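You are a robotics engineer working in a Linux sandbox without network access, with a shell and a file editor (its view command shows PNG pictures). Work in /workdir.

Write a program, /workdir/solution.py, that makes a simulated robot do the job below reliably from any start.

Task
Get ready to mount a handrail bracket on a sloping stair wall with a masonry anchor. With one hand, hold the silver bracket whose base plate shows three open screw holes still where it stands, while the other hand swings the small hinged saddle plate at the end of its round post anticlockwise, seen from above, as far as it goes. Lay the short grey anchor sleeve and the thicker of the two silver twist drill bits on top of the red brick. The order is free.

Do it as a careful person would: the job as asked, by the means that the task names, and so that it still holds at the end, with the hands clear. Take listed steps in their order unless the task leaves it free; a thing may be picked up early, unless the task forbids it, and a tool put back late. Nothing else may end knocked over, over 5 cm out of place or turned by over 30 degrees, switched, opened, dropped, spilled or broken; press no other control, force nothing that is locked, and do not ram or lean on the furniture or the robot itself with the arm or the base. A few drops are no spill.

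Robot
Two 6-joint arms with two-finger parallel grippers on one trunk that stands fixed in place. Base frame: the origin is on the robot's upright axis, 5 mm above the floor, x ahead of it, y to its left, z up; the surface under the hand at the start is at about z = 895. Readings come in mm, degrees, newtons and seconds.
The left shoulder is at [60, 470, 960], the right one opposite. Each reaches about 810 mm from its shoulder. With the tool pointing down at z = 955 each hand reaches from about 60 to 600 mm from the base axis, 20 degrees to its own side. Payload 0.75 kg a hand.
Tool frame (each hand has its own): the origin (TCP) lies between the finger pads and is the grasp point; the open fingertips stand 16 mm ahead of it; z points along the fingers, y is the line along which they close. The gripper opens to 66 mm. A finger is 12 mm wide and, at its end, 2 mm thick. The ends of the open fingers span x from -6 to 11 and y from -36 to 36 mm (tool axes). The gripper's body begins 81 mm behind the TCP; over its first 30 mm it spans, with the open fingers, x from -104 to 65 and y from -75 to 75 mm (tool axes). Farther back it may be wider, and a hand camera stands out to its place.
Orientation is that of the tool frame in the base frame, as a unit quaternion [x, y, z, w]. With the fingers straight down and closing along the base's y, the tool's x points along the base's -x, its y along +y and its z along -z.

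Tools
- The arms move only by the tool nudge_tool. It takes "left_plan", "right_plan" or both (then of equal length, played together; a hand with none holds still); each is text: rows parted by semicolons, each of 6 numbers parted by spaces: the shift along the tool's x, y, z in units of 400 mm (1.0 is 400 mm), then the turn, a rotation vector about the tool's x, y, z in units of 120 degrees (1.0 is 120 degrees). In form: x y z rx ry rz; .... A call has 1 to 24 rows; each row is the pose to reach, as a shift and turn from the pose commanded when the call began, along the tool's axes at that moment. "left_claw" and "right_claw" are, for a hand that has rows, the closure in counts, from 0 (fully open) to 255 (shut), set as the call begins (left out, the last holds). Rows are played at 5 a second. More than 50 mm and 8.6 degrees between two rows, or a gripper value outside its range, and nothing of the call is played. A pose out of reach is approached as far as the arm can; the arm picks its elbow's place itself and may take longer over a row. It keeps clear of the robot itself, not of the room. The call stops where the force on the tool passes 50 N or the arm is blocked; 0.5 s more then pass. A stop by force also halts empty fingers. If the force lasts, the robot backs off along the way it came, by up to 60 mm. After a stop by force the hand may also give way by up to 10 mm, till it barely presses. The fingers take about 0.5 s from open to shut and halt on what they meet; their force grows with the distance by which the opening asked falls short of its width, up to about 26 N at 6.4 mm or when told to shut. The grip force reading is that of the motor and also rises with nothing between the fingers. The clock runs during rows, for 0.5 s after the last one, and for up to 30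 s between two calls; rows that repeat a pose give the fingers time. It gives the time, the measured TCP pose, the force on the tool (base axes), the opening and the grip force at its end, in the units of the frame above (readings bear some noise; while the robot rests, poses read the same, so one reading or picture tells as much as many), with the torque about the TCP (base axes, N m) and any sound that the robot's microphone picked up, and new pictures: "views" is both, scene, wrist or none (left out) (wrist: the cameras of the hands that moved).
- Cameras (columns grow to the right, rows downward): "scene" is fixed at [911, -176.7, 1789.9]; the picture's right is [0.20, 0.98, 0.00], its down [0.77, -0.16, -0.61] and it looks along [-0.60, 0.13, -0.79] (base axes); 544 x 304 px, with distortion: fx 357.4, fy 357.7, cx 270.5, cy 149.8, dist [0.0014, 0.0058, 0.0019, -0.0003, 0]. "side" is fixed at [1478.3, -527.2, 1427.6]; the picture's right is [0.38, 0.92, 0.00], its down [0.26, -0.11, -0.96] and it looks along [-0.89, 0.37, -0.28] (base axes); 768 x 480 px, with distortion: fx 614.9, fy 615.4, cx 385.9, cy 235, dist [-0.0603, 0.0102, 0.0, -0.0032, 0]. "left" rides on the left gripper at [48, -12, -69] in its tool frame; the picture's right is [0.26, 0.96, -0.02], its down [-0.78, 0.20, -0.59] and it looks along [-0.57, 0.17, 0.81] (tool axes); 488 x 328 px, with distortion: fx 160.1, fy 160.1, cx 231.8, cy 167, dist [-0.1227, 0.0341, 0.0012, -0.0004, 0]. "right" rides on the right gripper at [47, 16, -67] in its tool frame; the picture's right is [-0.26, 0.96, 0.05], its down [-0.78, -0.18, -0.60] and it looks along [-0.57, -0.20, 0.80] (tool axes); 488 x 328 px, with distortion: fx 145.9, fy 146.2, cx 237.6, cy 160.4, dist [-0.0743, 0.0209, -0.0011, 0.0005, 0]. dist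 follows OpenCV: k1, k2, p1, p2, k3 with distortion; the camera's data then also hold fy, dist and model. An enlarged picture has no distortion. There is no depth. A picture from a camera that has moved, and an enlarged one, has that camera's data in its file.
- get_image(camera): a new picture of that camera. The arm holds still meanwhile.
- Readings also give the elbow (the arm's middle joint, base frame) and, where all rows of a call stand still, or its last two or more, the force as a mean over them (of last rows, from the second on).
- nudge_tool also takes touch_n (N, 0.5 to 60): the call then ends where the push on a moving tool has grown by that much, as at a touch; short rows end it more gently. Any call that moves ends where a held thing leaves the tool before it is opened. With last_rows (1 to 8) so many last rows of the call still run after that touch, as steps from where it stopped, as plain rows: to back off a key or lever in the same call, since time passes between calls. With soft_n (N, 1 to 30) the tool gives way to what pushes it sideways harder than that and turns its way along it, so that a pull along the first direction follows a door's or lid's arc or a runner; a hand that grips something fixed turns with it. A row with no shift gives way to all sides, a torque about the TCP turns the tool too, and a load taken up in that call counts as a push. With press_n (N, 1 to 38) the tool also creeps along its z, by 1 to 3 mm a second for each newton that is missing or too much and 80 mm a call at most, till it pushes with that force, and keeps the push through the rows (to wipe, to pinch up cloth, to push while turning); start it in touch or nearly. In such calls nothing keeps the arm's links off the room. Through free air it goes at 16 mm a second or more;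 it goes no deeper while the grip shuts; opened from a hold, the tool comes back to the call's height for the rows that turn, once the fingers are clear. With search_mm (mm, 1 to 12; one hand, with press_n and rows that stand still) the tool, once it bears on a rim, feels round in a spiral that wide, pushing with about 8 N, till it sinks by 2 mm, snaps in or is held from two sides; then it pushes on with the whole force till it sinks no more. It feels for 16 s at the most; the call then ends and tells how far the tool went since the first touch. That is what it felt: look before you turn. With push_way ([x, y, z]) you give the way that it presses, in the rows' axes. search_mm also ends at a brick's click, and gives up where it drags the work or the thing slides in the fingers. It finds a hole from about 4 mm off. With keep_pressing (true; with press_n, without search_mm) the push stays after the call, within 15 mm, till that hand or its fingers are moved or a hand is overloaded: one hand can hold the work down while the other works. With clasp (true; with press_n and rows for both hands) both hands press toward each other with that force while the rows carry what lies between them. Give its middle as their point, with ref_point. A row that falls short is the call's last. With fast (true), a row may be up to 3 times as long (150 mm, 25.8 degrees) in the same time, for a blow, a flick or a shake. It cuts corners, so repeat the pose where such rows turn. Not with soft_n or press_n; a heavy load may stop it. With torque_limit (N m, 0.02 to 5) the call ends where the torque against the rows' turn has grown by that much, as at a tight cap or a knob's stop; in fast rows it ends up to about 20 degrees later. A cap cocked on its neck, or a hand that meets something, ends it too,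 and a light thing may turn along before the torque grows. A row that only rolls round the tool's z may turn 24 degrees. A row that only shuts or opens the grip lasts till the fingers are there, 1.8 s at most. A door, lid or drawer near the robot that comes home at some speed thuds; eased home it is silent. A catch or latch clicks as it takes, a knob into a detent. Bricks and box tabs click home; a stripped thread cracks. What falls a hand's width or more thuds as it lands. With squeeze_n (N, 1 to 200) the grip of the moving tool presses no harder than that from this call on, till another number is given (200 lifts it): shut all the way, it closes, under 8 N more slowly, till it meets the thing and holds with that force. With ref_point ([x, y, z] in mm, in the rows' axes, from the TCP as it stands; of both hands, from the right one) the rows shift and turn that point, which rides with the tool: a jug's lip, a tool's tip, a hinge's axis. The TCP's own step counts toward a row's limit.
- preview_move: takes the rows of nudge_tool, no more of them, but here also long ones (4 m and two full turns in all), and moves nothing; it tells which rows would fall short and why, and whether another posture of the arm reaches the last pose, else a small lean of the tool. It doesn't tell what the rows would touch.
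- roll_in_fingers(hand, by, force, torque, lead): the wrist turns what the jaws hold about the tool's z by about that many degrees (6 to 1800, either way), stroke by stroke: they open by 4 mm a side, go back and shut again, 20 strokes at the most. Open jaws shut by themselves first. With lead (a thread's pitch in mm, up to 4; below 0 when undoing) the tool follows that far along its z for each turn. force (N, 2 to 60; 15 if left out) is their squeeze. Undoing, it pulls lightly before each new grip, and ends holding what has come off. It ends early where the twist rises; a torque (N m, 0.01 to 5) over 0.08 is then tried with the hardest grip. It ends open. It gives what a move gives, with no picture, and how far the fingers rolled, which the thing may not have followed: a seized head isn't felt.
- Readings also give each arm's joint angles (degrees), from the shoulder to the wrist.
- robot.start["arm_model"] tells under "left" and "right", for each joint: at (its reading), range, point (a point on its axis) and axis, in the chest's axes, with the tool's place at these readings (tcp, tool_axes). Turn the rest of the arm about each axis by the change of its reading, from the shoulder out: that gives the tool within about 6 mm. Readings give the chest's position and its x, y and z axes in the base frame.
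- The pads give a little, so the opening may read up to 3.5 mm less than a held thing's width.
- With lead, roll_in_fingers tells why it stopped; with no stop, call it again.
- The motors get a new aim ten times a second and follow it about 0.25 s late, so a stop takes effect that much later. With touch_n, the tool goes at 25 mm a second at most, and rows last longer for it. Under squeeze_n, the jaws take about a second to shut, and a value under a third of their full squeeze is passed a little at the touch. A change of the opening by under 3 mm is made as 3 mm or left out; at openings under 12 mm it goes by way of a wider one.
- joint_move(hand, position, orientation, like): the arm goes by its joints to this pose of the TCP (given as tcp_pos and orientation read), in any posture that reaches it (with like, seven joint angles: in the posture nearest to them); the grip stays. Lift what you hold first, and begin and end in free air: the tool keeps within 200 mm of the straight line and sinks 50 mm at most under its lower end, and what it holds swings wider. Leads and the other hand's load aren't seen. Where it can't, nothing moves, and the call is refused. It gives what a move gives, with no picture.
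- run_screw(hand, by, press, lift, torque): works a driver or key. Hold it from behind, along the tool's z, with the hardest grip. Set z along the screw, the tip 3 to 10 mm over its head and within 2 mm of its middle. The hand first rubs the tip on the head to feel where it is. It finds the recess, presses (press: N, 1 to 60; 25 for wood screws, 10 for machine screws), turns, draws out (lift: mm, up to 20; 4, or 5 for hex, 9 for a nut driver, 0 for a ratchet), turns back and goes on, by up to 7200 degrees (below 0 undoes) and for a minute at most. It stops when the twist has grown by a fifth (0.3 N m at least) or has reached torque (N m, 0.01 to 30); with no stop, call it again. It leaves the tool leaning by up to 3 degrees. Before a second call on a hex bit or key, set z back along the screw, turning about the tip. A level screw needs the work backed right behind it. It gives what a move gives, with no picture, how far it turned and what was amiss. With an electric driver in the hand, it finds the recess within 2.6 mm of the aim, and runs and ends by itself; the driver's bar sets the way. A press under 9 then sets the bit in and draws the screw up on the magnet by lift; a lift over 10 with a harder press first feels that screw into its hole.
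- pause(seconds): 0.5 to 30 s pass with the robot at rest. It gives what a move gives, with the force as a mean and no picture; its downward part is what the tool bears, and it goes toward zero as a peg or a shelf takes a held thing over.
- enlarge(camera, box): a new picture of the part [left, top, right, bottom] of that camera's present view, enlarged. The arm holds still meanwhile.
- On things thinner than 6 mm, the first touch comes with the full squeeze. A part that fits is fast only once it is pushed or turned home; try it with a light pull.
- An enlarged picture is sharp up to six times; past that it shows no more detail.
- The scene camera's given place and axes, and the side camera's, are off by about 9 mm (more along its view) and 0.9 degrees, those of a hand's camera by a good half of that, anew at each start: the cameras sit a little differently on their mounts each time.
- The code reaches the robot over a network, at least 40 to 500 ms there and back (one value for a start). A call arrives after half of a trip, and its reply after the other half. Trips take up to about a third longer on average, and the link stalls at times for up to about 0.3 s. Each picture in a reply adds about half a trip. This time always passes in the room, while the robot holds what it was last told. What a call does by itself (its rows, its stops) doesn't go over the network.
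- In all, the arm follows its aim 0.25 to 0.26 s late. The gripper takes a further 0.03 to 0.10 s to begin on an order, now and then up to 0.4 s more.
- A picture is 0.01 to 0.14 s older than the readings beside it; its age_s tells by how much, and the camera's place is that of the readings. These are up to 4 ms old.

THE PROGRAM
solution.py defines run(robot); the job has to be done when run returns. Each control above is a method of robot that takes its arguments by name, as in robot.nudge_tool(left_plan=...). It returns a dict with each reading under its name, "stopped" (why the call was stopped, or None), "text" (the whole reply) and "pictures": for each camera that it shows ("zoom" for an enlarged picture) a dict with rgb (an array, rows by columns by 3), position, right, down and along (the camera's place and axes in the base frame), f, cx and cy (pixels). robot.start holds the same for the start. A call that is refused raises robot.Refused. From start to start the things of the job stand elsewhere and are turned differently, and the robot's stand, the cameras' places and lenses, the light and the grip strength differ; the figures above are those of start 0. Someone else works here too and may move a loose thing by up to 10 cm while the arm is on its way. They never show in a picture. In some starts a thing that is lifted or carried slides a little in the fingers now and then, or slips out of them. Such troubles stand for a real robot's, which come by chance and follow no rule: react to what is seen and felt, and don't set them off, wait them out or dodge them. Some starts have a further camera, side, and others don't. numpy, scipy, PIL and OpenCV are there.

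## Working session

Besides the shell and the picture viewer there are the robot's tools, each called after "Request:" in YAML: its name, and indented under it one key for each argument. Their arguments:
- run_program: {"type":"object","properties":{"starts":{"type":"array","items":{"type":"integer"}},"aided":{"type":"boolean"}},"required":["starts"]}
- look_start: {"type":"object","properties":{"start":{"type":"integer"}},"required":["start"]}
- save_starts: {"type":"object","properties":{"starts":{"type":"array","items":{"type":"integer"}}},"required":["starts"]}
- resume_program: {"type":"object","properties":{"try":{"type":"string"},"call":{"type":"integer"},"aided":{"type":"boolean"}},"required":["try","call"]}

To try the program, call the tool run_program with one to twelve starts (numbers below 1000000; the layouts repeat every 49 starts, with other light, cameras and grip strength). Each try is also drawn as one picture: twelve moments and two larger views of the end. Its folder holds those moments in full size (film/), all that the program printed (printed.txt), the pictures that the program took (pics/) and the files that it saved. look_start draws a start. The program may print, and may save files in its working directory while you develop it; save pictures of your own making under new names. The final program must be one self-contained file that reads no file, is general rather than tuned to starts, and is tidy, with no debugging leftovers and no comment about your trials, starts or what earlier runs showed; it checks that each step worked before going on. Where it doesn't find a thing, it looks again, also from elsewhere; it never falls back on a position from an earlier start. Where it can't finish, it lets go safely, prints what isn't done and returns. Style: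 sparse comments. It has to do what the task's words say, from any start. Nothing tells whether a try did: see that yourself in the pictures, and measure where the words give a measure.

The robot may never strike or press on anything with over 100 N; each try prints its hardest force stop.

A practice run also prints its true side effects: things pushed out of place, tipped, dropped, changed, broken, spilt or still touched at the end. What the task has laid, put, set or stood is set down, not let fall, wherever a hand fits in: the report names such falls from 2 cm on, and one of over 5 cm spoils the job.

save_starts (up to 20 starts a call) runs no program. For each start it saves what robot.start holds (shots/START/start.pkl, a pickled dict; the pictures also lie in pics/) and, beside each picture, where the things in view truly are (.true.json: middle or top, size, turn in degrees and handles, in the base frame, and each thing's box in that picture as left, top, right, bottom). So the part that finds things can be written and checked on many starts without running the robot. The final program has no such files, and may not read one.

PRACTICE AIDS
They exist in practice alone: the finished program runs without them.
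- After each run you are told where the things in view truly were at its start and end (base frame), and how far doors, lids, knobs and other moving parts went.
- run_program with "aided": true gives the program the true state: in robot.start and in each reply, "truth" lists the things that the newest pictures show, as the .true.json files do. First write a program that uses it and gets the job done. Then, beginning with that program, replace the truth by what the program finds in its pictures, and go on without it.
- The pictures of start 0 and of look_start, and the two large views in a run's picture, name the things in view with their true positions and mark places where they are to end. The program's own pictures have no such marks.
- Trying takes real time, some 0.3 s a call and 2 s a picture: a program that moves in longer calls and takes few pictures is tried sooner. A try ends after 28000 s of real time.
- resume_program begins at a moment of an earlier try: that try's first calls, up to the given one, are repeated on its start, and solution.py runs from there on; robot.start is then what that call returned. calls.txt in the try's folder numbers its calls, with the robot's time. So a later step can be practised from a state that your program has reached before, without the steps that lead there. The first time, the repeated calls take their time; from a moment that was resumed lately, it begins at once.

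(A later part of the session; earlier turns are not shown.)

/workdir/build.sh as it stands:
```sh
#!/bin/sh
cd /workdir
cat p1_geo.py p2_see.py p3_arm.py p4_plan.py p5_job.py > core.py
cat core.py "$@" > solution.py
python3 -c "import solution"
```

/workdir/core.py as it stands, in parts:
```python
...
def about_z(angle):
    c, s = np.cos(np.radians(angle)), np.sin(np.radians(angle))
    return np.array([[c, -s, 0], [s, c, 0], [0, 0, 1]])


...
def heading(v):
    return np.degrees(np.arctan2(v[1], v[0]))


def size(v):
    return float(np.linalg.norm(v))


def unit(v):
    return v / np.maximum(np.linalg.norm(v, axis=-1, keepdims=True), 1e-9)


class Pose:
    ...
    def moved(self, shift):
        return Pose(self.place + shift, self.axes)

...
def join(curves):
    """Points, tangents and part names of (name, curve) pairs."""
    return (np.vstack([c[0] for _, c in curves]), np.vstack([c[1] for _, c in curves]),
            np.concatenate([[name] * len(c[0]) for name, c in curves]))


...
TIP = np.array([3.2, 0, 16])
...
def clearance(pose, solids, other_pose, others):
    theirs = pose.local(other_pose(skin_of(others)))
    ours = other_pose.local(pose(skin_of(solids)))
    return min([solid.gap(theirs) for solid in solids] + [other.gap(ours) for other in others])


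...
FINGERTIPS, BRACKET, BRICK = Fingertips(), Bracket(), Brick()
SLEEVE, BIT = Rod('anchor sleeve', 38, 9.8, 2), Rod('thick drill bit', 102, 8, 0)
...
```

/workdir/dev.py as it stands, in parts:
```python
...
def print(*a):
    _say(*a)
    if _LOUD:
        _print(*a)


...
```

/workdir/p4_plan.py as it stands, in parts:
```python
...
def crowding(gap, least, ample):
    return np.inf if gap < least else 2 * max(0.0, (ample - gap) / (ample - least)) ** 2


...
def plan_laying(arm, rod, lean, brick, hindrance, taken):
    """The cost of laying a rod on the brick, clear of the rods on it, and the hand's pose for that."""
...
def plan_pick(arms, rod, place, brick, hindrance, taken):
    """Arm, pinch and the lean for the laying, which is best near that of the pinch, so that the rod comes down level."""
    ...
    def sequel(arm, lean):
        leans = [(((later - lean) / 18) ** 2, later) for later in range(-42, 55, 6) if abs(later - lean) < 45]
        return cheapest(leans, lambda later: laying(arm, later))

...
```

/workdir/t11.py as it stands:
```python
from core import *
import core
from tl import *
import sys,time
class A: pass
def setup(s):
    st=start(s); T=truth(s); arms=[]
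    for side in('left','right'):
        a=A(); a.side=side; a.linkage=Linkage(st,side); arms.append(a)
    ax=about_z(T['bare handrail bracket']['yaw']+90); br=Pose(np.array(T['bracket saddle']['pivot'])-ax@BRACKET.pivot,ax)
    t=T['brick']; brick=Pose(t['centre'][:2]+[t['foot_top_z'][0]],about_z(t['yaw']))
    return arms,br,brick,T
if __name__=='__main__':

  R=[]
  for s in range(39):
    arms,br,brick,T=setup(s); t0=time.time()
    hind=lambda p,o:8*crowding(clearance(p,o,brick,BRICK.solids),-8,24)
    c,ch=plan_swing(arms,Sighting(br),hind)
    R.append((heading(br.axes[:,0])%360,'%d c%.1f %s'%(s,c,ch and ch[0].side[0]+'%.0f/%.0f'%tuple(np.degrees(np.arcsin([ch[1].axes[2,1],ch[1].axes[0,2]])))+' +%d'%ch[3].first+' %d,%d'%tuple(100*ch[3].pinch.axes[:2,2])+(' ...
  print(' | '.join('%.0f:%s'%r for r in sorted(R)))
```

Request:
run_program:
  starts: [39,40,41,42,43,44,45,46,47,48]

```text
start 39: the program ran to its end; ended at 308 s after 307 calls; force stops 0; side effects: none; picture: runs/045_start39/film.png
truly, at the start (base frame, mm): bare handrail bracket middle [433.0, 48.0, 945.0], turned -161.0 degrees; bracket saddle middle [455.0, -14.0, 974.0], turned to -0.0 degrees (shut -40.0, open 40.0); lead anchor middle [485.0, 205.0, 913.0], turned -116.0 degrees; brick middle [636.0, 180.0, 941.0], turned 95.0 degrees; thick masonry bit middle [513.0, 179.0, 912.0], turned -32.0 degrees; pointed pan-head screw middle [480.0, 251.0, 913.0], turned 25.0 degrees; concrete screw middle [552.0, -105.0, 913.0], turned -71.0 degrees; concrete screw middle [553.0, -114.0, 913.0], turned -67.0 degrees; concrete screw middle [552.0, -124.0, 913.0], turned -62.0 degrees; machine screw middle [552.0, -3.0, 912.0], turned 65.0 degrees; machine screw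 middle [560.0, 21.0, 912.0], turned 83.0 degrees; thin masonry bit middle [555.0, -226.0, 911.0], turned -63.0 degrees; drill speed slider middle [458.0, -432.0, 1152.0], slid to 0.0 (shut 0.0, open 12.0); hammer drill middle [465.0, -434.0, 1049.0], turned 78.0 degrees; drill direction switch middle [480.0, -437.0, 1089.0], slid to -0.0 (shut -5.0, open 5.0); drill trigger middle [498.0, -441.0, 1071.0], slid to -0.0 (shut 0.0, open 8.0)
truly, at the end (base frame, mm): bare handrail bracket middle [433.0, 50.0, 945.0], turned -159.0 degrees; bracket saddle middle [460.0, -10.0, 974.0], turned to 40.0 degrees (shut -40.0, open 40.0); lead anchor middle [638.0, 165.0, 978.0], turned -113.0 degrees; brick middle [636.0, 182.0, 941.0], turned 96.0 degrees; thick masonry bit middle [636.0, 211.0, 977.0], turned -114.0 degrees; hammer drill middle [465.0, -434.0, 1049.0], turned 78.0 degrees; drill direction switch middle [480.0, -437.0, 1089.0], slid to -0.0 (shut -5.0, open 5.0); drill trigger middle [498.0, -441.0, 1071.0], slid to -0.0 (shut 0.0, open 8.0); drill mode collar middle [522.0, -446.0, 1118.0], turned to 45.0 degrees (shut 0.0, open 90.0); battery pack middle [487.0, -439.0, 933.0], turned 78.0 degrees; pointed pan-head screw middle [481.0, 254.0, 913.0], turned 28.0 degrees; pack release button middle [545.0, -451.0, 928.0], turned to -0.0 degrees (shut 0.0, open 12.0); thin masonry bit middle [555.0, -226.0, 911.0], turned -63.0 degrees
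truly, parts that move: bracket saddle turns from -40 (shut) to 40 (open) degrees: -0 at the start, -0 to 40 on the way, 40 at the end; drill speed slider slides from 0 (shut) to 12 (open) mm: 0 at the start, 0 to 0 on the way, 0 at the end; drill direction switch slides from -5 (shut) to 5 (open) mm: -0 at the start, -0 to -0 on the way, -0 at the end; drill trigger slides from 0 (shut) to 8 (open) mm: -0 at the start, -0 to -0 on the way, -0 at the end; drill mode collar turns from 0 (shut) to 90 (open) degrees: 45 at the start, 45 to 45 on the way, 45 at the end; drill chuck turns from 0 (shut) to 150 (open) degrees: 0 at the start, 0 to 0 on the way, 0 at the end; pack release button turns from 0 (shut) to 12 (open) degrees: -0 at the start, -0 to -0 on the way, -0 at the end

start 40: the program ran to its end; ended at 267 s after 195 calls; force stops 0; side effects: none; picture: runs/045_start40/film.png
truly, at the start (base frame, mm): bare handrail bracket middle [435.0, -92.0, 943.0], turned -149.0 degrees; bracket saddle middle [470.0, -149.0, 972.0], turned to -0.0 degrees (shut -40.0, open 40.0); lead anchor middle [539.0, -51.0, 911.0], turned -117.0 degrees; brick middle [687.0, -78.0, 938.0], turned 90.0 degrees; thick masonry bit middle [568.0, -78.0, 910.0], turned -33.0 degrees; pointed pan-head screw middle [535.0, -6.0, 910.0], turned 25.0 degrees; machine screw middle [604.0, -260.0, 910.0], turned 64.0 degrees; machine screw middle [612.0, -236.0, 910.0], turned 82.0 degrees; concrete screw middle [602.0, -362.0, 910.0], turned -72.0 degrees; concrete screw middle [603.0, -371.0, 910.0], turned -67.0 degrees; concrete screw middle [602.0, -381.0, 910.0], turned -63.0 degrees
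truly, at the end (base frame, mm): bare handrail bracket middle [438.0, -90.0, 943.0], turned -148.0 degrees; bracket saddle middle [476.0, -143.0, 972.0], turned to 40.0 degrees (shut -40.0, open 40.0); lead anchor middle [539.0, -51.0, 911.0], turned -117.0 degrees; brick middle [687.0, -78.0, 938.0], turned 90.0 degrees; thick masonry bit middle [690.0, -111.0, 975.0], turned -45.0 degrees; blow-out pump middle [447.0, 400.0, 927.0], turned -178.0 degrees
truly, parts that move: bracket saddle turns from -40 (shut) to 40 (open) degrees: -0 at the start, -0 to 40 on the way, 40 at the end; pump plunger slides from 0 (shut) to 90 (open) mm: -0 at the start, -0 to -0 on the way, -0 at the end
anchor sleeve: no hand can take it to the brick
anchor sleeve: no hand can take it to the brick
Not done: the anchor sleeve is not on the brick

start 41: the program ran to its end; ended at 399 s after 345 calls; force stops 0; side effects: none; picture: runs/045_start41/film.png
truly, at the start (base frame, mm): bare handrail bracket middle [403.0, 112.0, 930.0], turned 173.0 degrees; bracket saddle middle [395.0, 46.0, 959.0], turned to -0.0 degrees (shut -40.0, open 40.0); lead anchor middle [471.0, 224.0, 897.0], turned -113.0 degrees; brick middle [628.0, 230.0, 925.0], turned 89.0 degrees; thick masonry bit middle [501.0, 199.0, 896.0], turned -29.0 degrees; pointed pan-head screw middle [464.0, 269.0, 897.0], turned 29.0 degrees; concrete screw middle [556.0, -82.0, 897.0], turned -68.0 degrees; machine screw middle [550.0, 21.0, 896.0], turned 68.0 degrees; concrete screw middle [558.0, -91.0, 897.0], turned -63.0 degrees; concrete screw middle [557.0, -100.0, 897.0], turned -59.0 degrees; machine screw middle [557.0, 45.0, 896.0], turned 86.0 degrees; thin masonry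 bit middle [566.0, -202.0, 895.0], turned -60.0 degrees; drill speed slider middle [505.0, -410.0, 1136.0], slid to 0.0 (shut 0.0, open 12.0); hammer drill middle [511.0, -415.0, 1033.0], turned 50.0 degrees; bracket cover plate middle [666.0, -68.0, 896.0], turned 10.0 degrees
truly, at the end (base frame, mm): bare handrail bracket middle [405.0, 111.0, 930.0], turned 172.0 degrees; bracket saddle middle [399.0, 46.0, 959.0], turned to 40.0 degrees (shut -40.0, open 40.0); lead anchor middle [629.0, 198.0, 962.0], turned -75.0 degrees; brick middle [628.0, 230.0, 925.0], turned 89.0 degrees; thick masonry bit middle [618.0, 253.0, 961.0], turned 119.0 degrees; drill speed slider middle [505.0, -410.0, 1136.0], slid to 0.0 (shut 0.0, open 12.0); hammer drill middle [511.0, -415.0, 1033.0], turned 50.0 degrees; drill direction switch middle [522.0, -424.0, 1073.0], slid to -0.0 (shut -5.0, open 5.0); drill trigger middle [537.0, -436.0, 1055.0], slid to -0.0 (shut 0.0, open 8.0); drill mode collar middle [555.0, -452.0, 1103.0], turned to 45.0 degrees (shut 0.0, open 90.0); drill chuck middle [580.0, -473.0, 1103.0], turned to 0.0 degrees (shut 0.0, open 150.0); pointed pan-head screw middle [464.0, 269.0, 897.0], turned 29.0 degrees; battery pack middle [528.0, -429.0, 917.0], turned 50.0 degrees
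truly, parts that move: bracket saddle turns from -40 (shut) to 40 (open) degrees: -0 at the start, -0 to 40 on the way, 40 at the end; drill speed slider slides from 0 (shut) to 12 (open) mm: 0 at the start, 0 to 0 on the way, 0 at the end; drill direction switch slides from -5 (shut) to 5 (open) mm: -0 at the start, -0 to -0 on the way, -0 at the end; drill trigger slides from 0 (shut) to 8 (open) mm: -0 at the start, -0 to -0 on the way, -0 at the end; drill mode collar turns from 0 (shut) to 90 (open) degrees: 45 at the start, 45 to 45 on the way, 45 at the end; drill chuck turns from 0 (shut) to 150 (open) degrees: 0 at the start, 0 to 0 on the way, 0 at the end
bracket: the right arm has no way to its goal

start 42: the program ran to its end; ended at 291 s after 302 calls; force stops 0; side effects: none; picture: runs/045_start42/film.png
truly, at the start (base frame, mm): bare handrail bracket middle [325.0, 118.0, 945.0], turned 174.0 degrees; bracket saddle middle [319.0, 52.0, 974.0], turned to -0.0 degrees (shut -40.0, open 40.0); lead anchor middle [470.0, 271.0, 913.0], turned -113.0 degrees; brick middle [638.0, 260.0, 941.0], turned 107.0 degrees; thick masonry bit middle [500.0, 247.0, 912.0], turned -29.0 degrees; drill speed slider middle [480.0, -372.0, 1151.0], slid to 0.0 (shut 0.0, open 12.0); hammer drill middle [487.0, -371.0, 1049.0], turned 94.0 degrees; drill direction switch middle [502.0, -370.0, 1088.0], slid to -0.0 (shut -5.0, open 5.0); pointed pan-head screw middle [462.0, 317.0, 912.0], turned 28.0 degrees; drill trigger middle [520.0, -369.0, 1071.0], slid to -0.0 (shut 0.0, open 8.0); drill mode collar middle [545.0, -367.0, 1118.0], turned to 45.0 degrees (shut 0.0, open 90.0); drill chuck middle [577.0, -365.0, 1118.0], turned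 to 0.0 degrees (shut 0.0, open 150.0); safety goggles middle [468.0, -577.0, 941.0], turned 108.0 degrees; battery pack middle [510.0, -370.0, 933.0], turned 94.0 degrees; pack release button middle [568.0, -365.0, 928.0], turned to -0.0 degrees (shut 0.0, open 12.0); machine screw middle [554.0, 92.0, 912.0], turned 86.0 degrees
truly, at the end (base frame, mm): bare handrail bracket middle [325.0, 120.0, 945.0], turned 176.0 degrees; bracket saddle middle [324.0, 55.0, 974.0], turned to 40.0 degrees (shut -40.0, open 40.0); lead anchor middle [634.0, 248.0, 978.0], turned -118.0 degrees; brick middle [638.0, 260.0, 941.0], turned 107.0 degrees; thick masonry bit middle [628.0, 300.0, 977.0], turned -133.0 degrees; drill speed slider middle [480.0, -372.0, 1151.0], slid to 0.0 (shut 0.0, open 12.0); hammer drill middle [487.0, -371.0, 1049.0], turned 94.0 degrees; drill direction switch middle [502.0, -370.0, 1088.0], slid to -0.0 (shut -5.0, open 5.0); drill trigger middle [520.0, -369.0, 1071.0], slid to -0.0 (shut 0.0, open 8.0); drill mode collar middle [545.0, -367.0, 1118.0], turned to 45.0 degrees (shut 0.0, open 90.0); drill chuck middle [577.0, -365.0, 1118.0], turned to 0.0 degrees (shut 0.0, open 150.0); battery pack middle [510.0, -370.0, 933.0], turned 94.0 degrees; pointed pan-head screw middle [462.0, 318.0, 912.0], turned 29.0 degrees; pack release button middle [568.0, -365.0, 928.0], turned to -0.0 degrees (shut 0.0, open 12.0); safety goggles middle [468.0, -577.0, 941.0], turned 108.0 degrees
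truly, parts that move: bracket saddle turns from -40 (shut) to 40 (open) degrees: -0 at the start, -0 to 40 on the way, 40 at the end; drill speed slider slides from 0 (shut) to 12 (open) mm: 0 at the start, 0 to 0 on the way, 0 at the end; drill direction switch slides from -5 (shut) to 5 (open) mm: -0 at the start, -0 to -0 on the way, -0 at the end; drill trigger slides from 0 (shut) to 8 (open) mm: -0 at the start, -0 to -0 on the way, -0 at the end; drill mode collar turns from 0 (shut) to 90 (open) degrees: 45 at the start, 45 to 45 on the way, 45 at the end; drill chuck turns from 0 (shut) to 150 (open) degrees: 0 at the start, 0 to 0 on the way, 0 at the end; pack release button turns from 0 (shut) to 12 (open) degrees: -0 at the start, -0 to -0 on the way, -0 at the end

start 43: the program ran to its end; ended at 330 s after 297 calls; force stops 0; side effects: none; picture: runs/045_start43/film.png
truly, at the start (base frame, mm): bare handrail bracket middle [342.0, 115.0, 932.0], turned -160.0 degrees; bracket saddle middle [365.0, 52.0, 961.0], turned to -0.0 degrees (shut -40.0, open 40.0); lead anchor middle [469.0, 192.0, 900.0], turned -116.0 degrees; brick middle [620.0, 193.0, 928.0], turned -84.0 degrees; thick masonry bit middle [498.0, 166.0, 899.0], turned -32.0 degrees; drill speed slider middle [459.0, -461.0, 1139.0], slid to 0.0 (shut 0.0, open 12.0); hammer drill middle [466.0, -462.0, 1036.0], turned 85.0 degrees; drill direction switch middle [481.0, -463.0, 1076.0], slid to -0.0 (shut -5.0, open 5.0); drill trigger middle [499.0, -464.0, 1058.0], slid to -0.0 (shut 0.0, open 8.0); drill mode collar middle [524.0, -466.0, 1105.0], turned to 45.0 degrees (shut 0.0, open 90.0); drill chuck middle [556.0, -469.0, 1105.0], turned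 to 0.0 degrees (shut 0.0, open 150.0); battery pack middle [489.0, -463.0, 920.0], turned 85.0 degrees; pointed pan-head screw middle [463.0, 238.0, 900.0], turned 26.0 degrees; safety goggles middle [428.0, -654.0, 929.0], turned 106.0 degrees; pack release button middle [547.0, -468.0, 915.0], turned to -0.0 degrees (shut 0.0, open 12.0); thin masonry bit middle [541.0, -239.0, 898.0], turned -63.0 degrees
truly, at the end (base frame, mm): bare handrail bracket middle [341.0, 115.0, 932.0], turned -159.0 degrees; bracket saddle middle [368.0, 56.0, 961.0], turned to 40.0 degrees (shut -40.0, open 40.0); lead anchor middle [624.0, 176.0, 965.0], turned -115.0 degrees; brick middle [620.0, 195.0, 928.0], turned -84.0 degrees; thick masonry bit middle [617.0, 225.0, 964.0], turned -114.0 degrees; drill speed slider middle [459.0, -461.0, 1139.0], slid to 0.0 (shut 0.0, open 12.0); hammer drill middle [466.0, -462.0, 1036.0], turned 85.0 degrees; drill direction switch middle [481.0, -463.0, 1076.0], slid to -0.0 (shut -5.0, open 5.0); drill trigger middle [499.0, -464.0, 1058.0], slid to -0.0 (shut 0.0, open 8.0); drill mode collar middle [524.0, -466.0, 1105.0], turned to 45.0 degrees (shut 0.0, open 90.0); drill chuck middle [556.0, -469.0, 1105.0], turned to 0.0 degrees (shut 0.0, open 150.0); pointed pan-head screw middle [464.0, 239.0, 900.0], turned 27.0 degrees; battery pack middle [489.0, -463.0, 920.0], turned 85.0 degrees; thin masonry bit middle [541.0, -239.0, 898.0], turned -63.0 degrees; pack release button middle [547.0, -468.0, 915.0], turned to -0.0 degrees (shut 0.0, open 12.0)
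truly, parts that move: bracket saddle turns from -40 (shut) to 40 (open) degrees: -0 at the start, -0 to 40 on the way, 40 at the end; drill speed slider slides from 0 (shut) to 12 (open) mm: 0 at the start, 0 to 0 on the way, 0 at the end; drill direction switch slides from -5 (shut) to 5 (open) mm: -0 at the start, -0 to -0 on the way, -0 at the end; drill trigger slides from 0 (shut) to 8 (open) mm: -0 at the start, -0 to -0 on the way, -0 at the end; drill mode collar turns from 0 (shut) to 90 (open) degrees: 45 at the start, 45 to 45 on the way, 45 at the end; drill chuck turns from 0 (shut) to 150 (open) degrees: 0 at the start, 0 to 0 on the way, 0 at the end; pack release button turns from 0 (shut) to 12 (open) degrees: -0 at the start, -0 to -0 on the way, -0 at the end

start 44: the program ran to its end; ended at 345 s after 274 calls; force stops 0; side effects: none; picture: runs/045_start44/film.png
truly, at the start (base frame, mm): bare handrail bracket middle [437.0, 54.0, 940.0], turned 120.0 degrees; bracket saddle middle [379.0, 21.0, 969.0], turned to -0.0 degrees (shut -40.0, open 40.0); lead anchor middle [474.0, 199.0, 907.0], turned -115.0 degrees; brick middle [627.0, 180.0, 935.0], turned -80.0 degrees; thick masonry bit middle [504.0, 174.0, 906.0], turned -30.0 degrees; pointed pan-head screw middle [468.0, 245.0, 907.0], turned 27.0 degrees; concrete screw middle [550.0, -109.0, 907.0], turned -69.0 degrees; concrete screw middle [552.0, -118.0, 907.0], turned -65.0 degrees; machine screw middle [547.0, -6.0, 906.0], turned 66.0 degrees; concrete screw middle [551.0, -127.0, 907.0], turned -61.0 degrees; machine screw middle [554.0, 18.0, 906.0], turned 85.0 degrees; thin masonry bit middle [557.0, -230.0, 905.0], turned -61.0 degrees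; drill speed slider middle [470.0, -446.0, 1146.0], slid to 0.0 (shut 0.0, open 12.0); hammer drill middle [477.0, -448.0, 1043.0], turned 74.0 degrees; bracket cover plate middle [661.0, -98.0, 906.0], turned 8.0 degrees; drill direction switch middle [491.0, -453.0, 1083.0], slid to -0.0 (shut -5.0, open 5.0)
truly, at the end (base frame, mm): bare handrail bracket middle [438.0, 53.0, 940.0], turned 122.0 degrees; bracket saddle middle [385.0, 16.0, 969.0], turned to 40.0 degrees (shut -40.0, open 40.0); lead anchor middle [617.0, 161.0, 972.0], turned -125.0 degrees; brick middle [627.0, 180.0, 935.0], turned -80.0 degrees; thick masonry bit middle [620.0, 210.0, 972.0], turned -125.0 degrees; drill speed slider middle [470.0, -446.0, 1146.0], slid to 0.0 (shut 0.0, open 12.0); hammer drill middle [477.0, -448.0, 1043.0], turned 74.0 degrees; drill direction switch middle [491.0, -453.0, 1083.0], slid to -0.0 (shut -5.0, open 5.0); drill trigger middle [509.0, -458.0, 1065.0], slid to -0.0 (shut 0.0, open 8.0); drill mode collar middle [532.0, -464.0, 1113.0], turned to 45.0 degrees (shut 0.0, open 90.0); drill chuck middle [564.0, -473.0, 1113.0], turned to 0.0 degrees (shut 0.0, open 150.0); pointed pan-head screw middle [468.0, 246.0, 907.0], turned 29.0 degrees; battery pack middle [498.0, -455.0, 927.0], turned 74.0 degrees; pack release button middle [555.0, -471.0, 922.0], turned to -0.0 degrees (shut 0.0, open 12.0); thin masonry bit middle [557.0, -230.0, 905.0], turned -61.0 degrees
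truly, parts that move: bracket saddle turns from -40 (shut) to 40 (open) degrees: -0 at the start, -0 to 40 on the way, 40 at the end; drill speed slider slides from 0 (shut) to 12 (open) mm: 0 at the start, 0 to 0 on the way, 0 at the end; drill direction switch slides from -5 (shut) to 5 (open) mm: -0 at the start, -0 to -0 on the way, -0 at the end; drill trigger slides from 0 (shut) to 8 (open) mm: -0 at the start, -0 to -0 on the way, -0 at the end; drill mode collar turns from 0 (shut) to 90 (open) degrees: 45 at the start, 45 to 45 on the way, 45 at the end; drill chuck turns from 0 (shut) to 150 (open) degrees: 0 at the start, 0 to 0 on the way, 0 at the end; pack release button turns from 0 (shut) to 12 (open) degrees: -0 at the start, -0 to -0 on the way, -0 at the end

start 45: the program ran to its end; ended at 375 s after 277 calls; force stops 0; side effects: none; picture: runs/045_start45/film.png
truly, at the start (base frame, mm): bare handrail bracket middle [348.0, -4.0, 943.0], turned 117.0 degrees; bracket saddle middle [289.0, -34.0, 972.0], turned to 0.0 degrees (shut -40.0, open 40.0); lead anchor middle [460.0, 161.0, 910.0], turned -116.0 degrees; brick middle [602.0, 148.0, 938.0], turned -70.0 degrees; thick masonry bit middle [489.0, 135.0, 910.0], turned -32.0 degrees; pointed pan-head screw middle [455.0, 207.0, 910.0], turned 25.0 degrees; concrete screw middle [528.0, -149.0, 910.0], turned -71.0 degrees; concrete screw middle [529.0, -158.0, 910.0], turned -67.0 degrees; concrete screw middle [528.0, -167.0, 910.0], turned -62.0 degrees; machine screw middle [528.0, -46.0, 910.0], turned 65.0 degrees; machine screw middle [536.0, -23.0, 910.0], turned 83.0 degrees; thin masonry bit middle [531.0, -270.0, 908.0], turned -63.0 degrees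; drill chuck middle [531.0, -415.0, 1116.0], turned to 0.0 degrees (shut 0.0, open 150.0); drill mode collar middle [505.0, -436.0, 1116.0], turned to 45.0 degrees (shut 0.0, open 90.0); drill trigger middle [487.0, -451.0, 1068.0], slid to -0.0 (shut 0.0, open 8.0); drill direction switch middle [472.0, -463.0, 1086.0], slid to -0.0 (shut -5.0, open 5.0)
truly, at the end (base frame, mm): bare handrail bracket middle [351.0, -2.0, 943.0], turned 118.0 degrees; bracket saddle middle [295.0, -36.0, 972.0], turned to 40.0 degrees (shut -40.0, open 40.0); lead anchor middle [609.0, 131.0, 975.0], turned -114.0 degrees; brick middle [602.0, 148.0, 938.0], turned -70.0 degrees; thick masonry bit middle [585.0, 189.0, 975.0], turned -115.0 degrees; drill speed slider middle [455.0, -477.0, 1149.0], slid to 0.0 (shut 0.0, open 12.0); hammer drill middle [461.0, -472.0, 1046.0], turned 129.0 degrees; drill direction switch middle [472.0, -463.0, 1086.0], slid to -0.0 (shut -5.0, open 5.0); drill mode collar middle [505.0, -436.0, 1116.0], turned to 45.0 degrees (shut 0.0, open 90.0); drill trigger middle [487.0, -451.0, 1068.0], slid to -0.0 (shut 0.0, open 8.0); drill chuck middle [531.0, -415.0, 1116.0], turned to 0.0 degrees (shut 0.0, open 150.0); battery pack middle [478.0, -458.0, 931.0], turned 129.0 degrees; pointed pan-head screw middle [455.0, 207.0, 910.0], turned 26.0 degrees; pack release button middle [523.0, -421.0, 925.0], turned to -0.0 degrees (shut 0.0, open 12.0); thin masonry bit middle [531.0, -270.0, 908.0], turned -63.0 degrees; concrete screw middle [528.0, -167.0, 910.0], turned -62.0 degrees
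truly, parts that move: bracket saddle turns from -40 (shut) to 40 (open) degrees: 0 at the start, -0.3 to 40 on the way, 40 at the end; drill chuck turns from 0 (shut) to 150 (open) degrees: 0 at the start, 0 to 0 on the way, 0 at the end; drill mode collar turns from 0 (shut) to 90 (open) degrees: 45 at the start, 45 to 45 on the way, 45 at the end; drill trigger slides from 0 (shut) to 8 (open) mm: -0 at the start, -0 to -0 on the way, -0 at the end; drill direction switch slides from -5 (shut) to 5 (open) mm: -0 at the start, -0 to -0 on the way, -0 at the end; drill speed slider slides from 0 (shut) to 12 (open) mm: 0 at the start, 0 to 0 on the way, 0 at the end; pack release button turns from 0 (shut) to 12 (open) degrees: -0 at the start, -0 to -0 on the way, -0 at the end

start 46: the program ran to its end; ended at 322 s after 303 calls; force stops 0; side effects: none; picture: runs/045_start46/film.png
truly, at the start (base frame, mm): bare handrail bracket middle [290.0, -109.0, 944.0], turned -161.0 degrees; bracket saddle middle [312.0, -172.0, 973.0], turned to 0.0 degrees (shut -40.0, open 40.0); lead anchor middle [446.0, -20.0, 912.0], turned -117.0 degrees; brick middle [595.0, -28.0, 940.0], turned 97.0 degrees; thick masonry bit middle [475.0, -46.0, 911.0], turned -33.0 degrees; pointed pan-head screw middle [441.0, 26.0, 912.0], turned 25.0 degrees; machine screw middle [511.0, -228.0, 911.0], turned 64.0 degrees; machine screw middle [519.0, -205.0, 911.0], turned 82.0 degrees; concrete screw middle [510.0, -331.0, 912.0], turned -72.0 degrees; concrete screw middle [511.0, -340.0, 912.0], turned -67.0 degrees; concrete screw middle [510.0, -349.0, 912.0], turned -63.0 degrees; thin masonry bit middle [512.0, -452.0, 910.0], turned -63.0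 degrees; bracket cover plate middle [621.0, -325.0, 911.0], turned 6.0 degrees; blow-out pump middle [352.0, 431.0, 928.0], turned -178.0 degrees
truly, at the end (base frame, mm): bare handrail bracket middle [290.0, -109.0, 944.0], turned -161.0 degrees; bracket saddle middle [315.0, -170.0, 973.0], turned to 39.8 degrees (shut -40.0, open 40.0); lead anchor middle [586.0, 17.0, 977.0], turned -113.0 degrees; brick middle [594.0, -26.0, 940.0], turned 97.0 degrees; thick masonry bit middle [607.0, -64.0, 976.0], turned -35.0 degrees; blow-out pump middle [352.0, 431.0, 928.0], turned -178.0 degrees; drill speed slider middle [428.0, -674.0, 1150.0], slid to 0.0 (shut 0.0, open 12.0); concrete screw middle [510.0, -331.0, 912.0], turned -72.0 degrees; concrete screw middle [510.0, -349.0, 912.0], turned -63.0 degrees; concrete screw middle [511.0, -340.0, 912.0], turned -67.0 degrees; hole brush middle [462.0, 456.0, 915.0], turned -177.0 degrees; hammer drill middle [436.0, -673.0, 1048.0], turned 100.0 degrees; machine screw middle [511.0, -228.0, 911.0], turned 64.0 degrees; drill direction switch middle [451.0, -671.0, 1088.0], slid to -0.0 (shut -5.0, open 5.0); thin masonry bit middle [512.0, -452.0, 910.0], turned -63.0 degrees; machine screw middle [519.0, -205.0, 911.0], turned 82.0 degrees
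truly, parts that move: bracket saddle turns from -40 (shut) to 40 (open) degrees: 0 at the start, 0 to 40 on the way, 39.8 at the end; pump plunger slides from 0 (shut) to 90 (open) mm: -0 at the start, -0 to -0 on the way, -0 at the end; drill speed slider slides from 0 (shut) to 12 (open) mm: 0 at the start, 0 to 0 on the way, 0 at the end; drill mode collar turns from 0 (shut) to 90 (open) degrees: 45 at the start, 45 to 45 on the way, 45 at the end; drill chuck turns from 0 (shut) to 150 (open) degrees: 0 at the start, 0 to 0 on the way, 0 at the end; drill direction switch slides from -5 (shut) to 5 (open) mm: -0 at the start, -0 to -0 on the way, -0 at the end

start 47: the program ran to its end; ended at 345 s after 278 calls; force stops 0; side effects: none; picture: runs/045_start47/film.png
truly, at the start (base frame, mm): bare handrail bracket middle [397.0, 143.0, 947.0], turned 162.0 degrees; bracket saddle middle [376.0, 80.0, 976.0], turned to -0.0 degrees (shut -40.0, open 40.0); lead anchor middle [463.0, 243.0, 915.0], turned -111.0 degrees; brick middle [622.0, 240.0, 942.0], turned 104.0 degrees; thick masonry bit middle [494.0, 220.0, 914.0], turned -27.0 degrees; drill speed slider middle [519.0, -410.0, 1153.0], slid to 0.0 (shut 0.0, open 12.0); hammer drill middle [522.0, -403.0, 1050.0], turned 161.0 degrees; drill direction switch middle [526.0, -388.0, 1090.0], slid to -0.0 (shut -5.0, open 5.0); pointed pan-head screw middle [454.0, 288.0, 914.0], turned 31.0 degrees; drill trigger middle [532.0, -371.0, 1072.0], slid to -0.0 (shut 0.0, open 8.0); drill mode collar middle [540.0, -348.0, 1120.0], turned to 45.0 degrees (shut 0.0, open 90.0); drill chuck middle [551.0, -317.0, 1120.0], turned to 0.0 degrees (shut 0.0, open 150.0); battery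 pack middle [529.0, -381.0, 935.0], turned 161.0 degrees; safety goggles middle [500.0, -604.0, 944.0], turned 111.0 degrees; pack release button middle [548.0, -326.0, 929.0], turned to -0.0 degrees (shut 0.0, open 12.0); machine screw middle [556.0, 68.0, 914.0], turned 89.0 degrees
truly, at the end (base frame, mm): bare handrail bracket middle [396.0, 143.0, 947.0], turned 164.0 degrees; bracket saddle middle [381.0, 80.0, 976.0], turned to 40.0 degrees (shut -40.0, open 40.0); lead anchor middle [615.0, 209.0, 980.0], turned -114.0 degrees; brick middle [621.0, 240.0, 942.0], turned 104.0 degrees; thick masonry bit middle [602.0, 260.0, 979.0], turned 134.0 degrees; drill speed slider middle [519.0, -410.0, 1153.0], slid to 0.0 (shut 0.0, open 12.0); drill mode collar middle [540.0, -348.0, 1120.0], turned to 45.0 degrees (shut 0.0, open 90.0); drill direction switch middle [526.0, -388.0, 1090.0], slid to -0.0 (shut -5.0, open 5.0); hammer drill middle [522.0, -403.0, 1050.0], turned 161.0 degrees; drill chuck middle [551.0, -317.0, 1120.0], turned to 0.0 degrees (shut 0.0, open 150.0); drill trigger middle [532.0, -371.0, 1072.0], slid to -0.0 (shut 0.0, open 8.0); pointed pan-head screw middle [453.0, 289.0, 914.0], turned 31.0 degrees; battery pack middle [529.0, -381.0, 935.0], turned 161.0 degrees; pack release button middle [548.0, -326.0, 929.0], turned to -0.0 degrees (shut 0.0, open 12.0)
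truly, parts that move: bracket saddle turns from -40 (shut) to 40 (open) degrees: -0 at the start, -0 to 40 on the way, 40 at the end; drill speed slider slides from 0 (shut) to 12 (open) mm: 0 at the start, 0 to 0 on the way, 0 at the end; drill direction switch slides from -5 (shut) to 5 (open) mm: -0 at the start, -0 to -0 on the way, -0 at the end; drill trigger slides from 0 (shut) to 8 (open) mm: -0 at the start, -0 to -0 on the way, -0 at the end; drill mode collar turns from 0 (shut) to 90 (open) degrees: 45 at the start, 45 to 45 on the way, 45 at the end; drill chuck turns from 0 (shut) to 150 (open) degrees: 0 at the start, 0 to 0 on the way, 0 at the end; pack release button turns from 0 (shut) to 12 (open) degrees: -0 at the start, -0 to -0 on the way, -0 at the end

start 48: the program ran to its end; ended at 239 s after 243 calls; force stops 0; side effects: none; picture: runs/045_start48/film.png
truly, at the start (base frame, mm): bare handrail bracket middle [306.0, 178.0, 945.0], turned -100.0 degrees; bracket saddle middle [371.0, 166.0, 974.0], turned to -0.0 degrees (shut -40.0, open 40.0); lead anchor middle [428.0, 287.0, 913.0], turned -113.0 degrees; brick middle [577.0, 272.0, 941.0], turned 110.0 degrees; thick masonry bit middle [459.0, 262.0, 912.0], turned -29.0 degrees; drill speed slider middle [451.0, -369.0, 1152.0], slid to 0.0 (shut 0.0, open 12.0); hammer drill middle [458.0, -368.0, 1049.0], turned 92.0 degrees; drill trigger middle [491.0, -367.0, 1071.0], slid to -0.0 (shut 0.0, open 8.0); drill mode collar middle [516.0, -367.0, 1118.0], turned to 45.0 degrees (shut 0.0, open 90.0); drill chuck middle [548.0, -366.0, 1118.0], turned to 0.0 degrees (shut 0.0, open 150.0); safety goggles middle [428.0, -562.0, 945.0], turned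 109.0 degrees; pointed pan-head screw middle [421.0, 332.0, 913.0], turned 28.0 degrees; battery pack middle [481.0, -368.0, 933.0], turned 92.0 degrees; pack release button middle [539.0, -366.0, 928.0], turned to -0.0 degrees (shut 0.0, open 12.0); machine screw middle [513.0, 107.0, 912.0], turned 86.0 degrees; machine screw middle [507.0, 83.0, 912.0], turned 68.0 degrees
truly, at the end (base frame, mm): bare handrail bracket middle [304.0, 177.0, 945.0], turned -100.0 degrees; bracket saddle middle [368.0, 169.0, 974.0], turned to 40.0 degrees (shut -40.0, open 40.0); lead anchor middle [591.0, 243.0, 978.0], turned -116.0 degrees; brick middle [577.0, 274.0, 941.0], turned 110.0 degrees; thick masonry bit middle [566.0, 302.0, 977.0], turned -115.0 degrees; drill speed slider middle [451.0, -369.0, 1152.0], slid to 0.0 (shut 0.0, open 12.0); hammer drill middle [458.0, -368.0, 1049.0], turned 92.0 degrees; drill trigger middle [491.0, -367.0, 1071.0], slid to -0.0 (shut 0.0, open 8.0); drill mode collar middle [516.0, -367.0, 1118.0], turned to 45.0 degrees (shut 0.0, open 90.0); drill chuck middle [548.0, -366.0, 1118.0], turned to 0.0 degrees (shut 0.0, open 150.0); pointed pan-head screw middle [421.0, 332.0, 913.0], turned 28.0 degrees; battery pack middle [481.0, -368.0, 933.0], turned 92.0 degrees; safety goggles middle [428.0, -562.0, 945.0], turned 109.0 degrees; pack release button middle [539.0, -366.0, 928.0], turned to -0.0 degrees (shut 0.0, open 12.0); blow-out pump middle [306.0, 731.0, 929.0], turned -174.0 degrees
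truly, parts that move: bracket saddle turns from -40 (shut) to 40 (open) degrees: -0 at the start, -0 to 40 on the way, 40 at the end; drill speed slider slides from 0 (shut) to 12 (open) mm: 0 at the start, 0 to 0 on the way, 0 at the end; drill trigger slides from 0 (shut) to 8 (open) mm: -0 at the start, -0 to -0 on the way, -0 at the end; drill mode collar turns from 0 (shut) to 90 (open) degrees: 45 at the start, 45 to 45 on the way, 45 at the end; drill chuck turns from 0 (shut) to 150 (open) degrees: 0 at the start, 0 to 0 on the way, 0 at the end; pack release button turns from 0 (shut) to 12 (open) degrees: -0 at the start, -0 to -0 on the way, -0 at the end; drill direction switch slides from -5 (shut) to 5 (open) mm: -0 at the start, -0 to -0 on the way, -0 at the end
```

```bash
cd /workdir && cp solution.py good_045.py && cat t24.py && cat tl.py
```

```text
# pick and laying plans for the shots
from t11 import *
import time
out=[]
for s in [int(a) for a in sys.argv[1:]] or range(39):
    arms,br,brick,T=setup(s); taken=[]; o='%d'%s; t0=time.time()
    hind=lambda p,o:8*sum(crowding(clearance(p,o,a,b.solids),-8,24) for a,b in((brick,BRICK),(br,BRACKET)))
    for rod,n in((BIT,'thick masonry bit'),(SLEEVE,'lead anchor')):
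        t=T[n]; place=Pose(np.array(t['centre'])-4.3*Z,about_z(t['yaw']+90))
        try: a,g,l=plan_pick(arms,rod,place,brick,hind,taken)
        except Hopeless: o+=' none'; continue
        c,h=plan_laying(a,rod,l,brick,hind,taken); p=h(TIP); co=heading(h.axes[:,1])+90; tl=np.degrees(np.arcsin([g.axes[2,1],h.axes[2,1]]))
        q=Pose(p*[1,1,0]+65*Z,about_z(co)); gp=' g%.0f'%clearance(q,rod.solids,*taken[0]) if taken else ''; taken.append((q,rod.solids))
        o+=' %s c%.0f l%.0f/%d t%.0f/%.0f (%.0f,%.0f,%.0f)%s'%(a.side[0],c,np.degrees(np.arctan2(g.axes[2,0],-g.axes[2,2])),l,*tl,*p[:2],co%180,gp)
    out.append(o+' %.0fs'%(time.time()-t0))
print('\n'.join(out))
import json,glob,pickle,numpy as np
def truth(s):
    d={}
    for f in glob.glob(f'/workdir/shots/{s}/pics/*.true.json'):
        for t in json.load(open(f))['things']: d[t['name']]=t
    return d
def start(s): return pickle.load(open(f'/workdir/shots/{s}/start.pkl','rb'))
```

Request:
save_starts:
  starts: [39,40,41,42,43,44,45,46,47,48]

```text
shots/39: start.pkl, pics/000_scene.true.json, pics/000_right.true.json, pics/000_left.true.json, pics/000_side.true.json
shots/40: start.pkl, pics/000_scene.true.json, pics/000_right.true.json, pics/000_left.true.json, pics/000_side.true.json
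shots/41: start.pkl, pics/000_scene.true.json, pics/000_right.true.json, pics/000_left.true.json, pics/000_side.true.json
shots/42: start.pkl, pics/000_scene.true.json, pics/000_right.true.json, pics/000_left.true.json, pics/000_side.true.json
shots/43: start.pkl, pics/000_scene.true.json, pics/000_right.true.json, pics/000_left.true.json, pics/000_side.true.json
shots/44: start.pkl, pics/000_scene.true.json, pics/000_right.true.json, pics/000_left.true.json, pics/000_side.true.json
shots/45: start.pkl, pics/000_scene.true.json, pics/000_right.true.json, pics/000_left.true.json, pics/000_side.true.json
shots/46: start.pkl, pics/000_scene.true.json, pics/000_right.true.json, pics/000_left.true.json, pics/000_side.true.json
shots/47: start.pkl, pics/000_scene.true.json, pics/000_right.true.json, pics/000_left.true.json, pics/000_side.true.json
shots/48: start.pkl, pics/000_scene.true.json, pics/000_right.true.json, pics/000_left.true.json, pics/000_side.true.json
```

View /workdir/runs/045_start40/film.png

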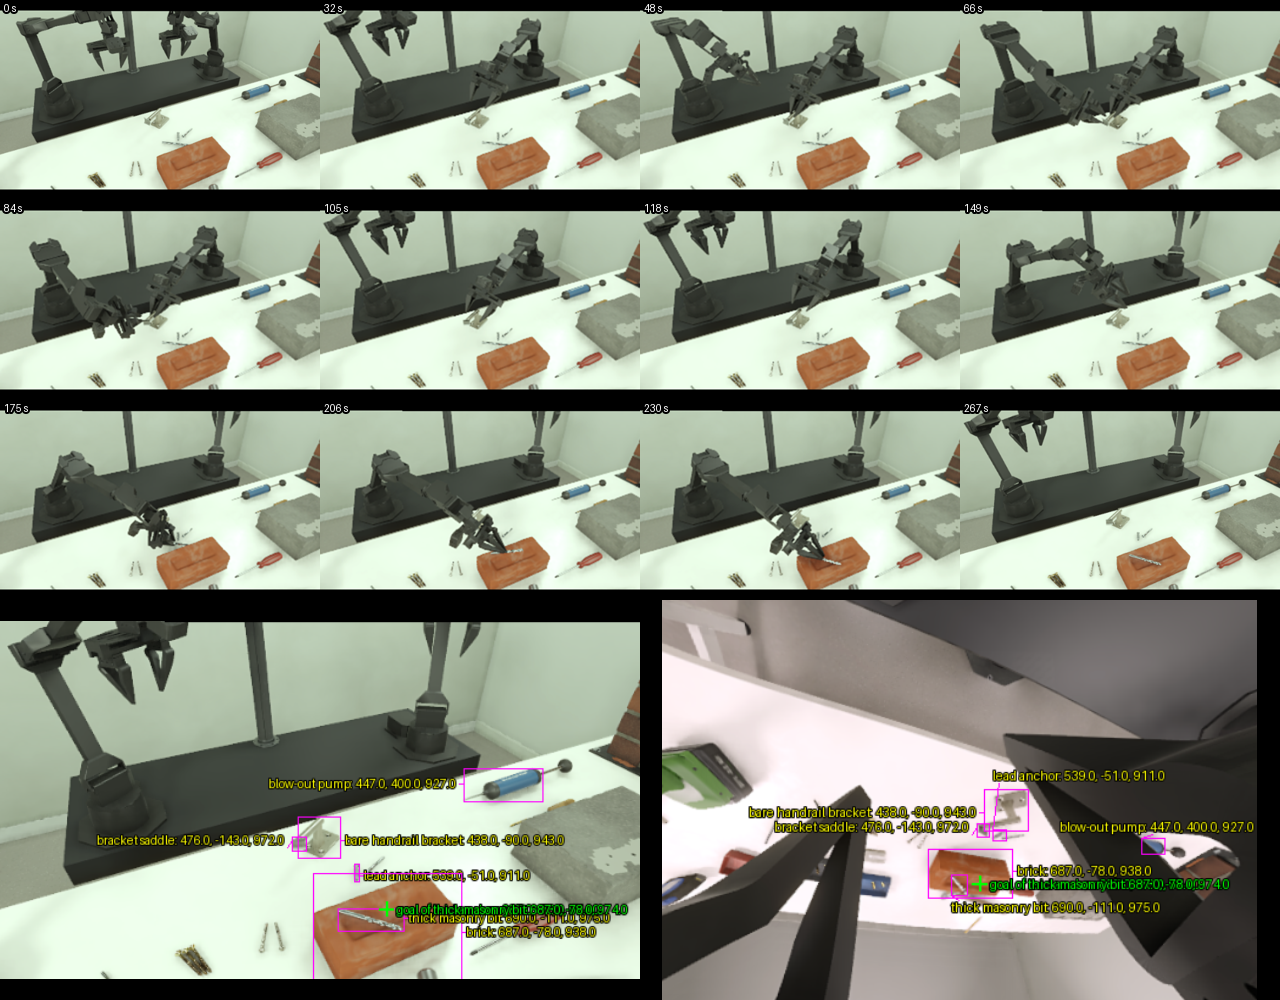

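```bash
cd /workdir && python3 t24.py 39 40 41 42 43 44 45 46 47 48; python3 - <<'E'
from t11 import *
R=[]
for s in range(49):
    try:
        arms,br,brick,T=setup(s)
    except Exception as e: print(s,e); continue
    R.append((min(size((a.linkage.shoulder-brick.place)[:2]) for a in arms),s))
print(' '.join('%d:%d'%(s,d) for d,s in sorted(R)[-22:]))
E
```

```text
39 l c1 l-18/-30 t-5/0 (30,0,60) l c1 l-24/-36 t0/0 (-18,0,60) g33 2s
40 r c2 l30/54 t-5/0 (-42,0,135) r c9 l-24/-42 t15/-24 (-18,27,135) g27 4s
41 l c2 l6/18 t0/-12 (42,0,30) l c1 l12/24 t0/-12 (-18,9,30) g29 2s
42 l c1 l24/30 t0/0 (42,0,30) l c1 l-18/-30 t0/12 (-18,9,30) g29 3s
43 l c1 l-12/-24 t0/0 (-42,0,45) l c0 l-24/-36 t0/0 (18,0,45) g34 1s
44 l c1 l-12/-30 t0/0 (-30,0,45) l c1 l-24/-36 t0/0 (18,-9,45) g31 2s
45 l c1 l-12/-24 t-5/0 (-42,0,45) l c0 l-24/-36 t0/0 (18,0,45) g34 2s
46 r c2 l-30/-42 t0/-12 (-30,0,120) l c1 l36/54 t0/0 (42,0,60) g33 3s
47 l c2 l6/18 t0/-12 (42,0,15) l c2 l-24/-36 t0/0 (-54,0,60) g31 4s
48 l c1 l-6/-12 t0/0 (30,0,45) l c1 l-12/-18 t0/0 (-30,0,45) g34 2s
33:635 44:636 29:641 3:642 11:642 32:643 39:644 30:645 10:647 13:648 19:648 21:651 1:654 7:658 31:658 16:671 46:693 27:696 6:702 9:713 18:715 40:739
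```

```bash
cd /workdir && cat > t45.py <<'E'
# far bricks: plans under outward shifts, both orders
from t11 import *
from multiprocessing import Pool
def one(a):
    s,d,order=a
    arms,br,brick,T=setup(s); taken=[]; o='%d+%d'%(s,d)
    out=d*unit(min((brick.place-a.linkage.shoulder for a in arms),key=size)*[1,1,0]); br,brick=br.moved(out),brick.moved(out)
    hind=lambda p,o:8*sum(crowding(clearance(p,o,a,b.solids),-8,24) for a,b in((brick,BRICK),(br,BRACKET)))
    for rod,n in((BIT,'thick masonry bit'),(SLEEVE,'lead anchor'))[::order]:
        t=T[n]; place=Pose(np.array(t['centre'])-4.3*Z+out,about_z(t['yaw']+90))
        try: a,g,l=plan_pick(arms,rod,place,brick,hind,taken)
        except Hopeless: o+=' %s none'%n[0]; continue
        c,h=plan_laying(a,rod,l,brick,hind,taken); p=h(TIP); co=heading(h.axes[:,1])+90; tl=np.degrees(np.arcsin([g.axes[2,1],h.axes[2,1]]))
        q=Pose(p*[1,1,0]+65*Z,about_z(co)); gp=' g%.0f'%clearance(q,rod.solids,*taken[0]) if taken else ''; taken.append((q,rod.solids))
        o+=' %s:%s c%.0f l%.0f/%d t%.0f/%.0f (%.0f,%.0f,%.0f)%s'%(n[0],a.side[0],c,np.degrees(np.arctan2(g.axes[2,0],-g.axes[2,2])),l,*tl,*p[:2],co%180,gp)
    return o
if __name__=='__main__':
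    S=[int(x) for x in sys.argv[1].split(',')]; D=[int(x) for x in sys.argv[2].split(',')]; O=[int(x) for x in sys.argv[3].split(',')]
    print('\n'.join(Pool(2).map(one,[(s,d,o) for s in S for o in O for d in D])))
E
python3 t45.py 40 0,15,30 1,-1; sed -i 's/range(-42, 55, 6)/range(-54, 55, 6)/' p4_plan.py; ./build.sh; echo; python3 t45.py 40 0,15,30 1,-1;  python3 t45.py 18,9 0,25 1
```

```text
40+0 t:r c2 l30/54 t-5/0 (-42,0,135) l:r c9 l-24/-42 t15/-24 (-18,27,135) g27
40+15 t:r c3 l30/54 t-5/12 (-54,0,135) l none
40+30 t:r c5 l30/54 t5/12 (-54,9,135) l none
40+0 l:r c5 l-24/-42 t15/24 (-54,9,90) t:r c8 l30/54 t-5/-24 (6,0,90) g51
40+15 l none t:r c3 l30/54 t-5/12 (-54,0,135)
40+30 l none t:r c5 l30/54 t5/12 (-54,9,135)

40+0 t:r c2 l30/54 t-5/0 (-42,0,135) l:r c4 l-24/-54 t15/0 (-6,18,120) g25
40+15 t:r c3 l30/54 t-5/12 (-54,0,135) l none
40+30 t:r c6 l-36/-54 t5/-12 (-54,9,135) l none
40+0 l:r c2 l-24/-54 t15/0 (-30,9,105) t:r c7 l30/54 t-5/0 (-66,-9,135) g18
40+15 l none t:r c3 l30/54 t-5/12 (-54,0,135)
40+30 l none t:r c6 l-36/-54 t5/-12 (-54,9,135)
18+0 t:l c1 l12/48 t-15/0 (42,0,30) l:l c3 l36/54 t0/0 (-18,18,60) g27
18+25 t:r c6 l36/54 t-5/24 (-54,9,150) l:l c2 l36/54 t0/12 (42,0,75) g34
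9+0 t:l c3 l-18/-48 t-15/12 (-30,0,60) l:l c1 l-30/-54 t0/0 (18,-9,75) g27
9+25 t:l c5 l-18/-48 t-20/24 (-54,0,60) l:l c2 l-30/-54 t0/0 (-6,-9,75) g27
```

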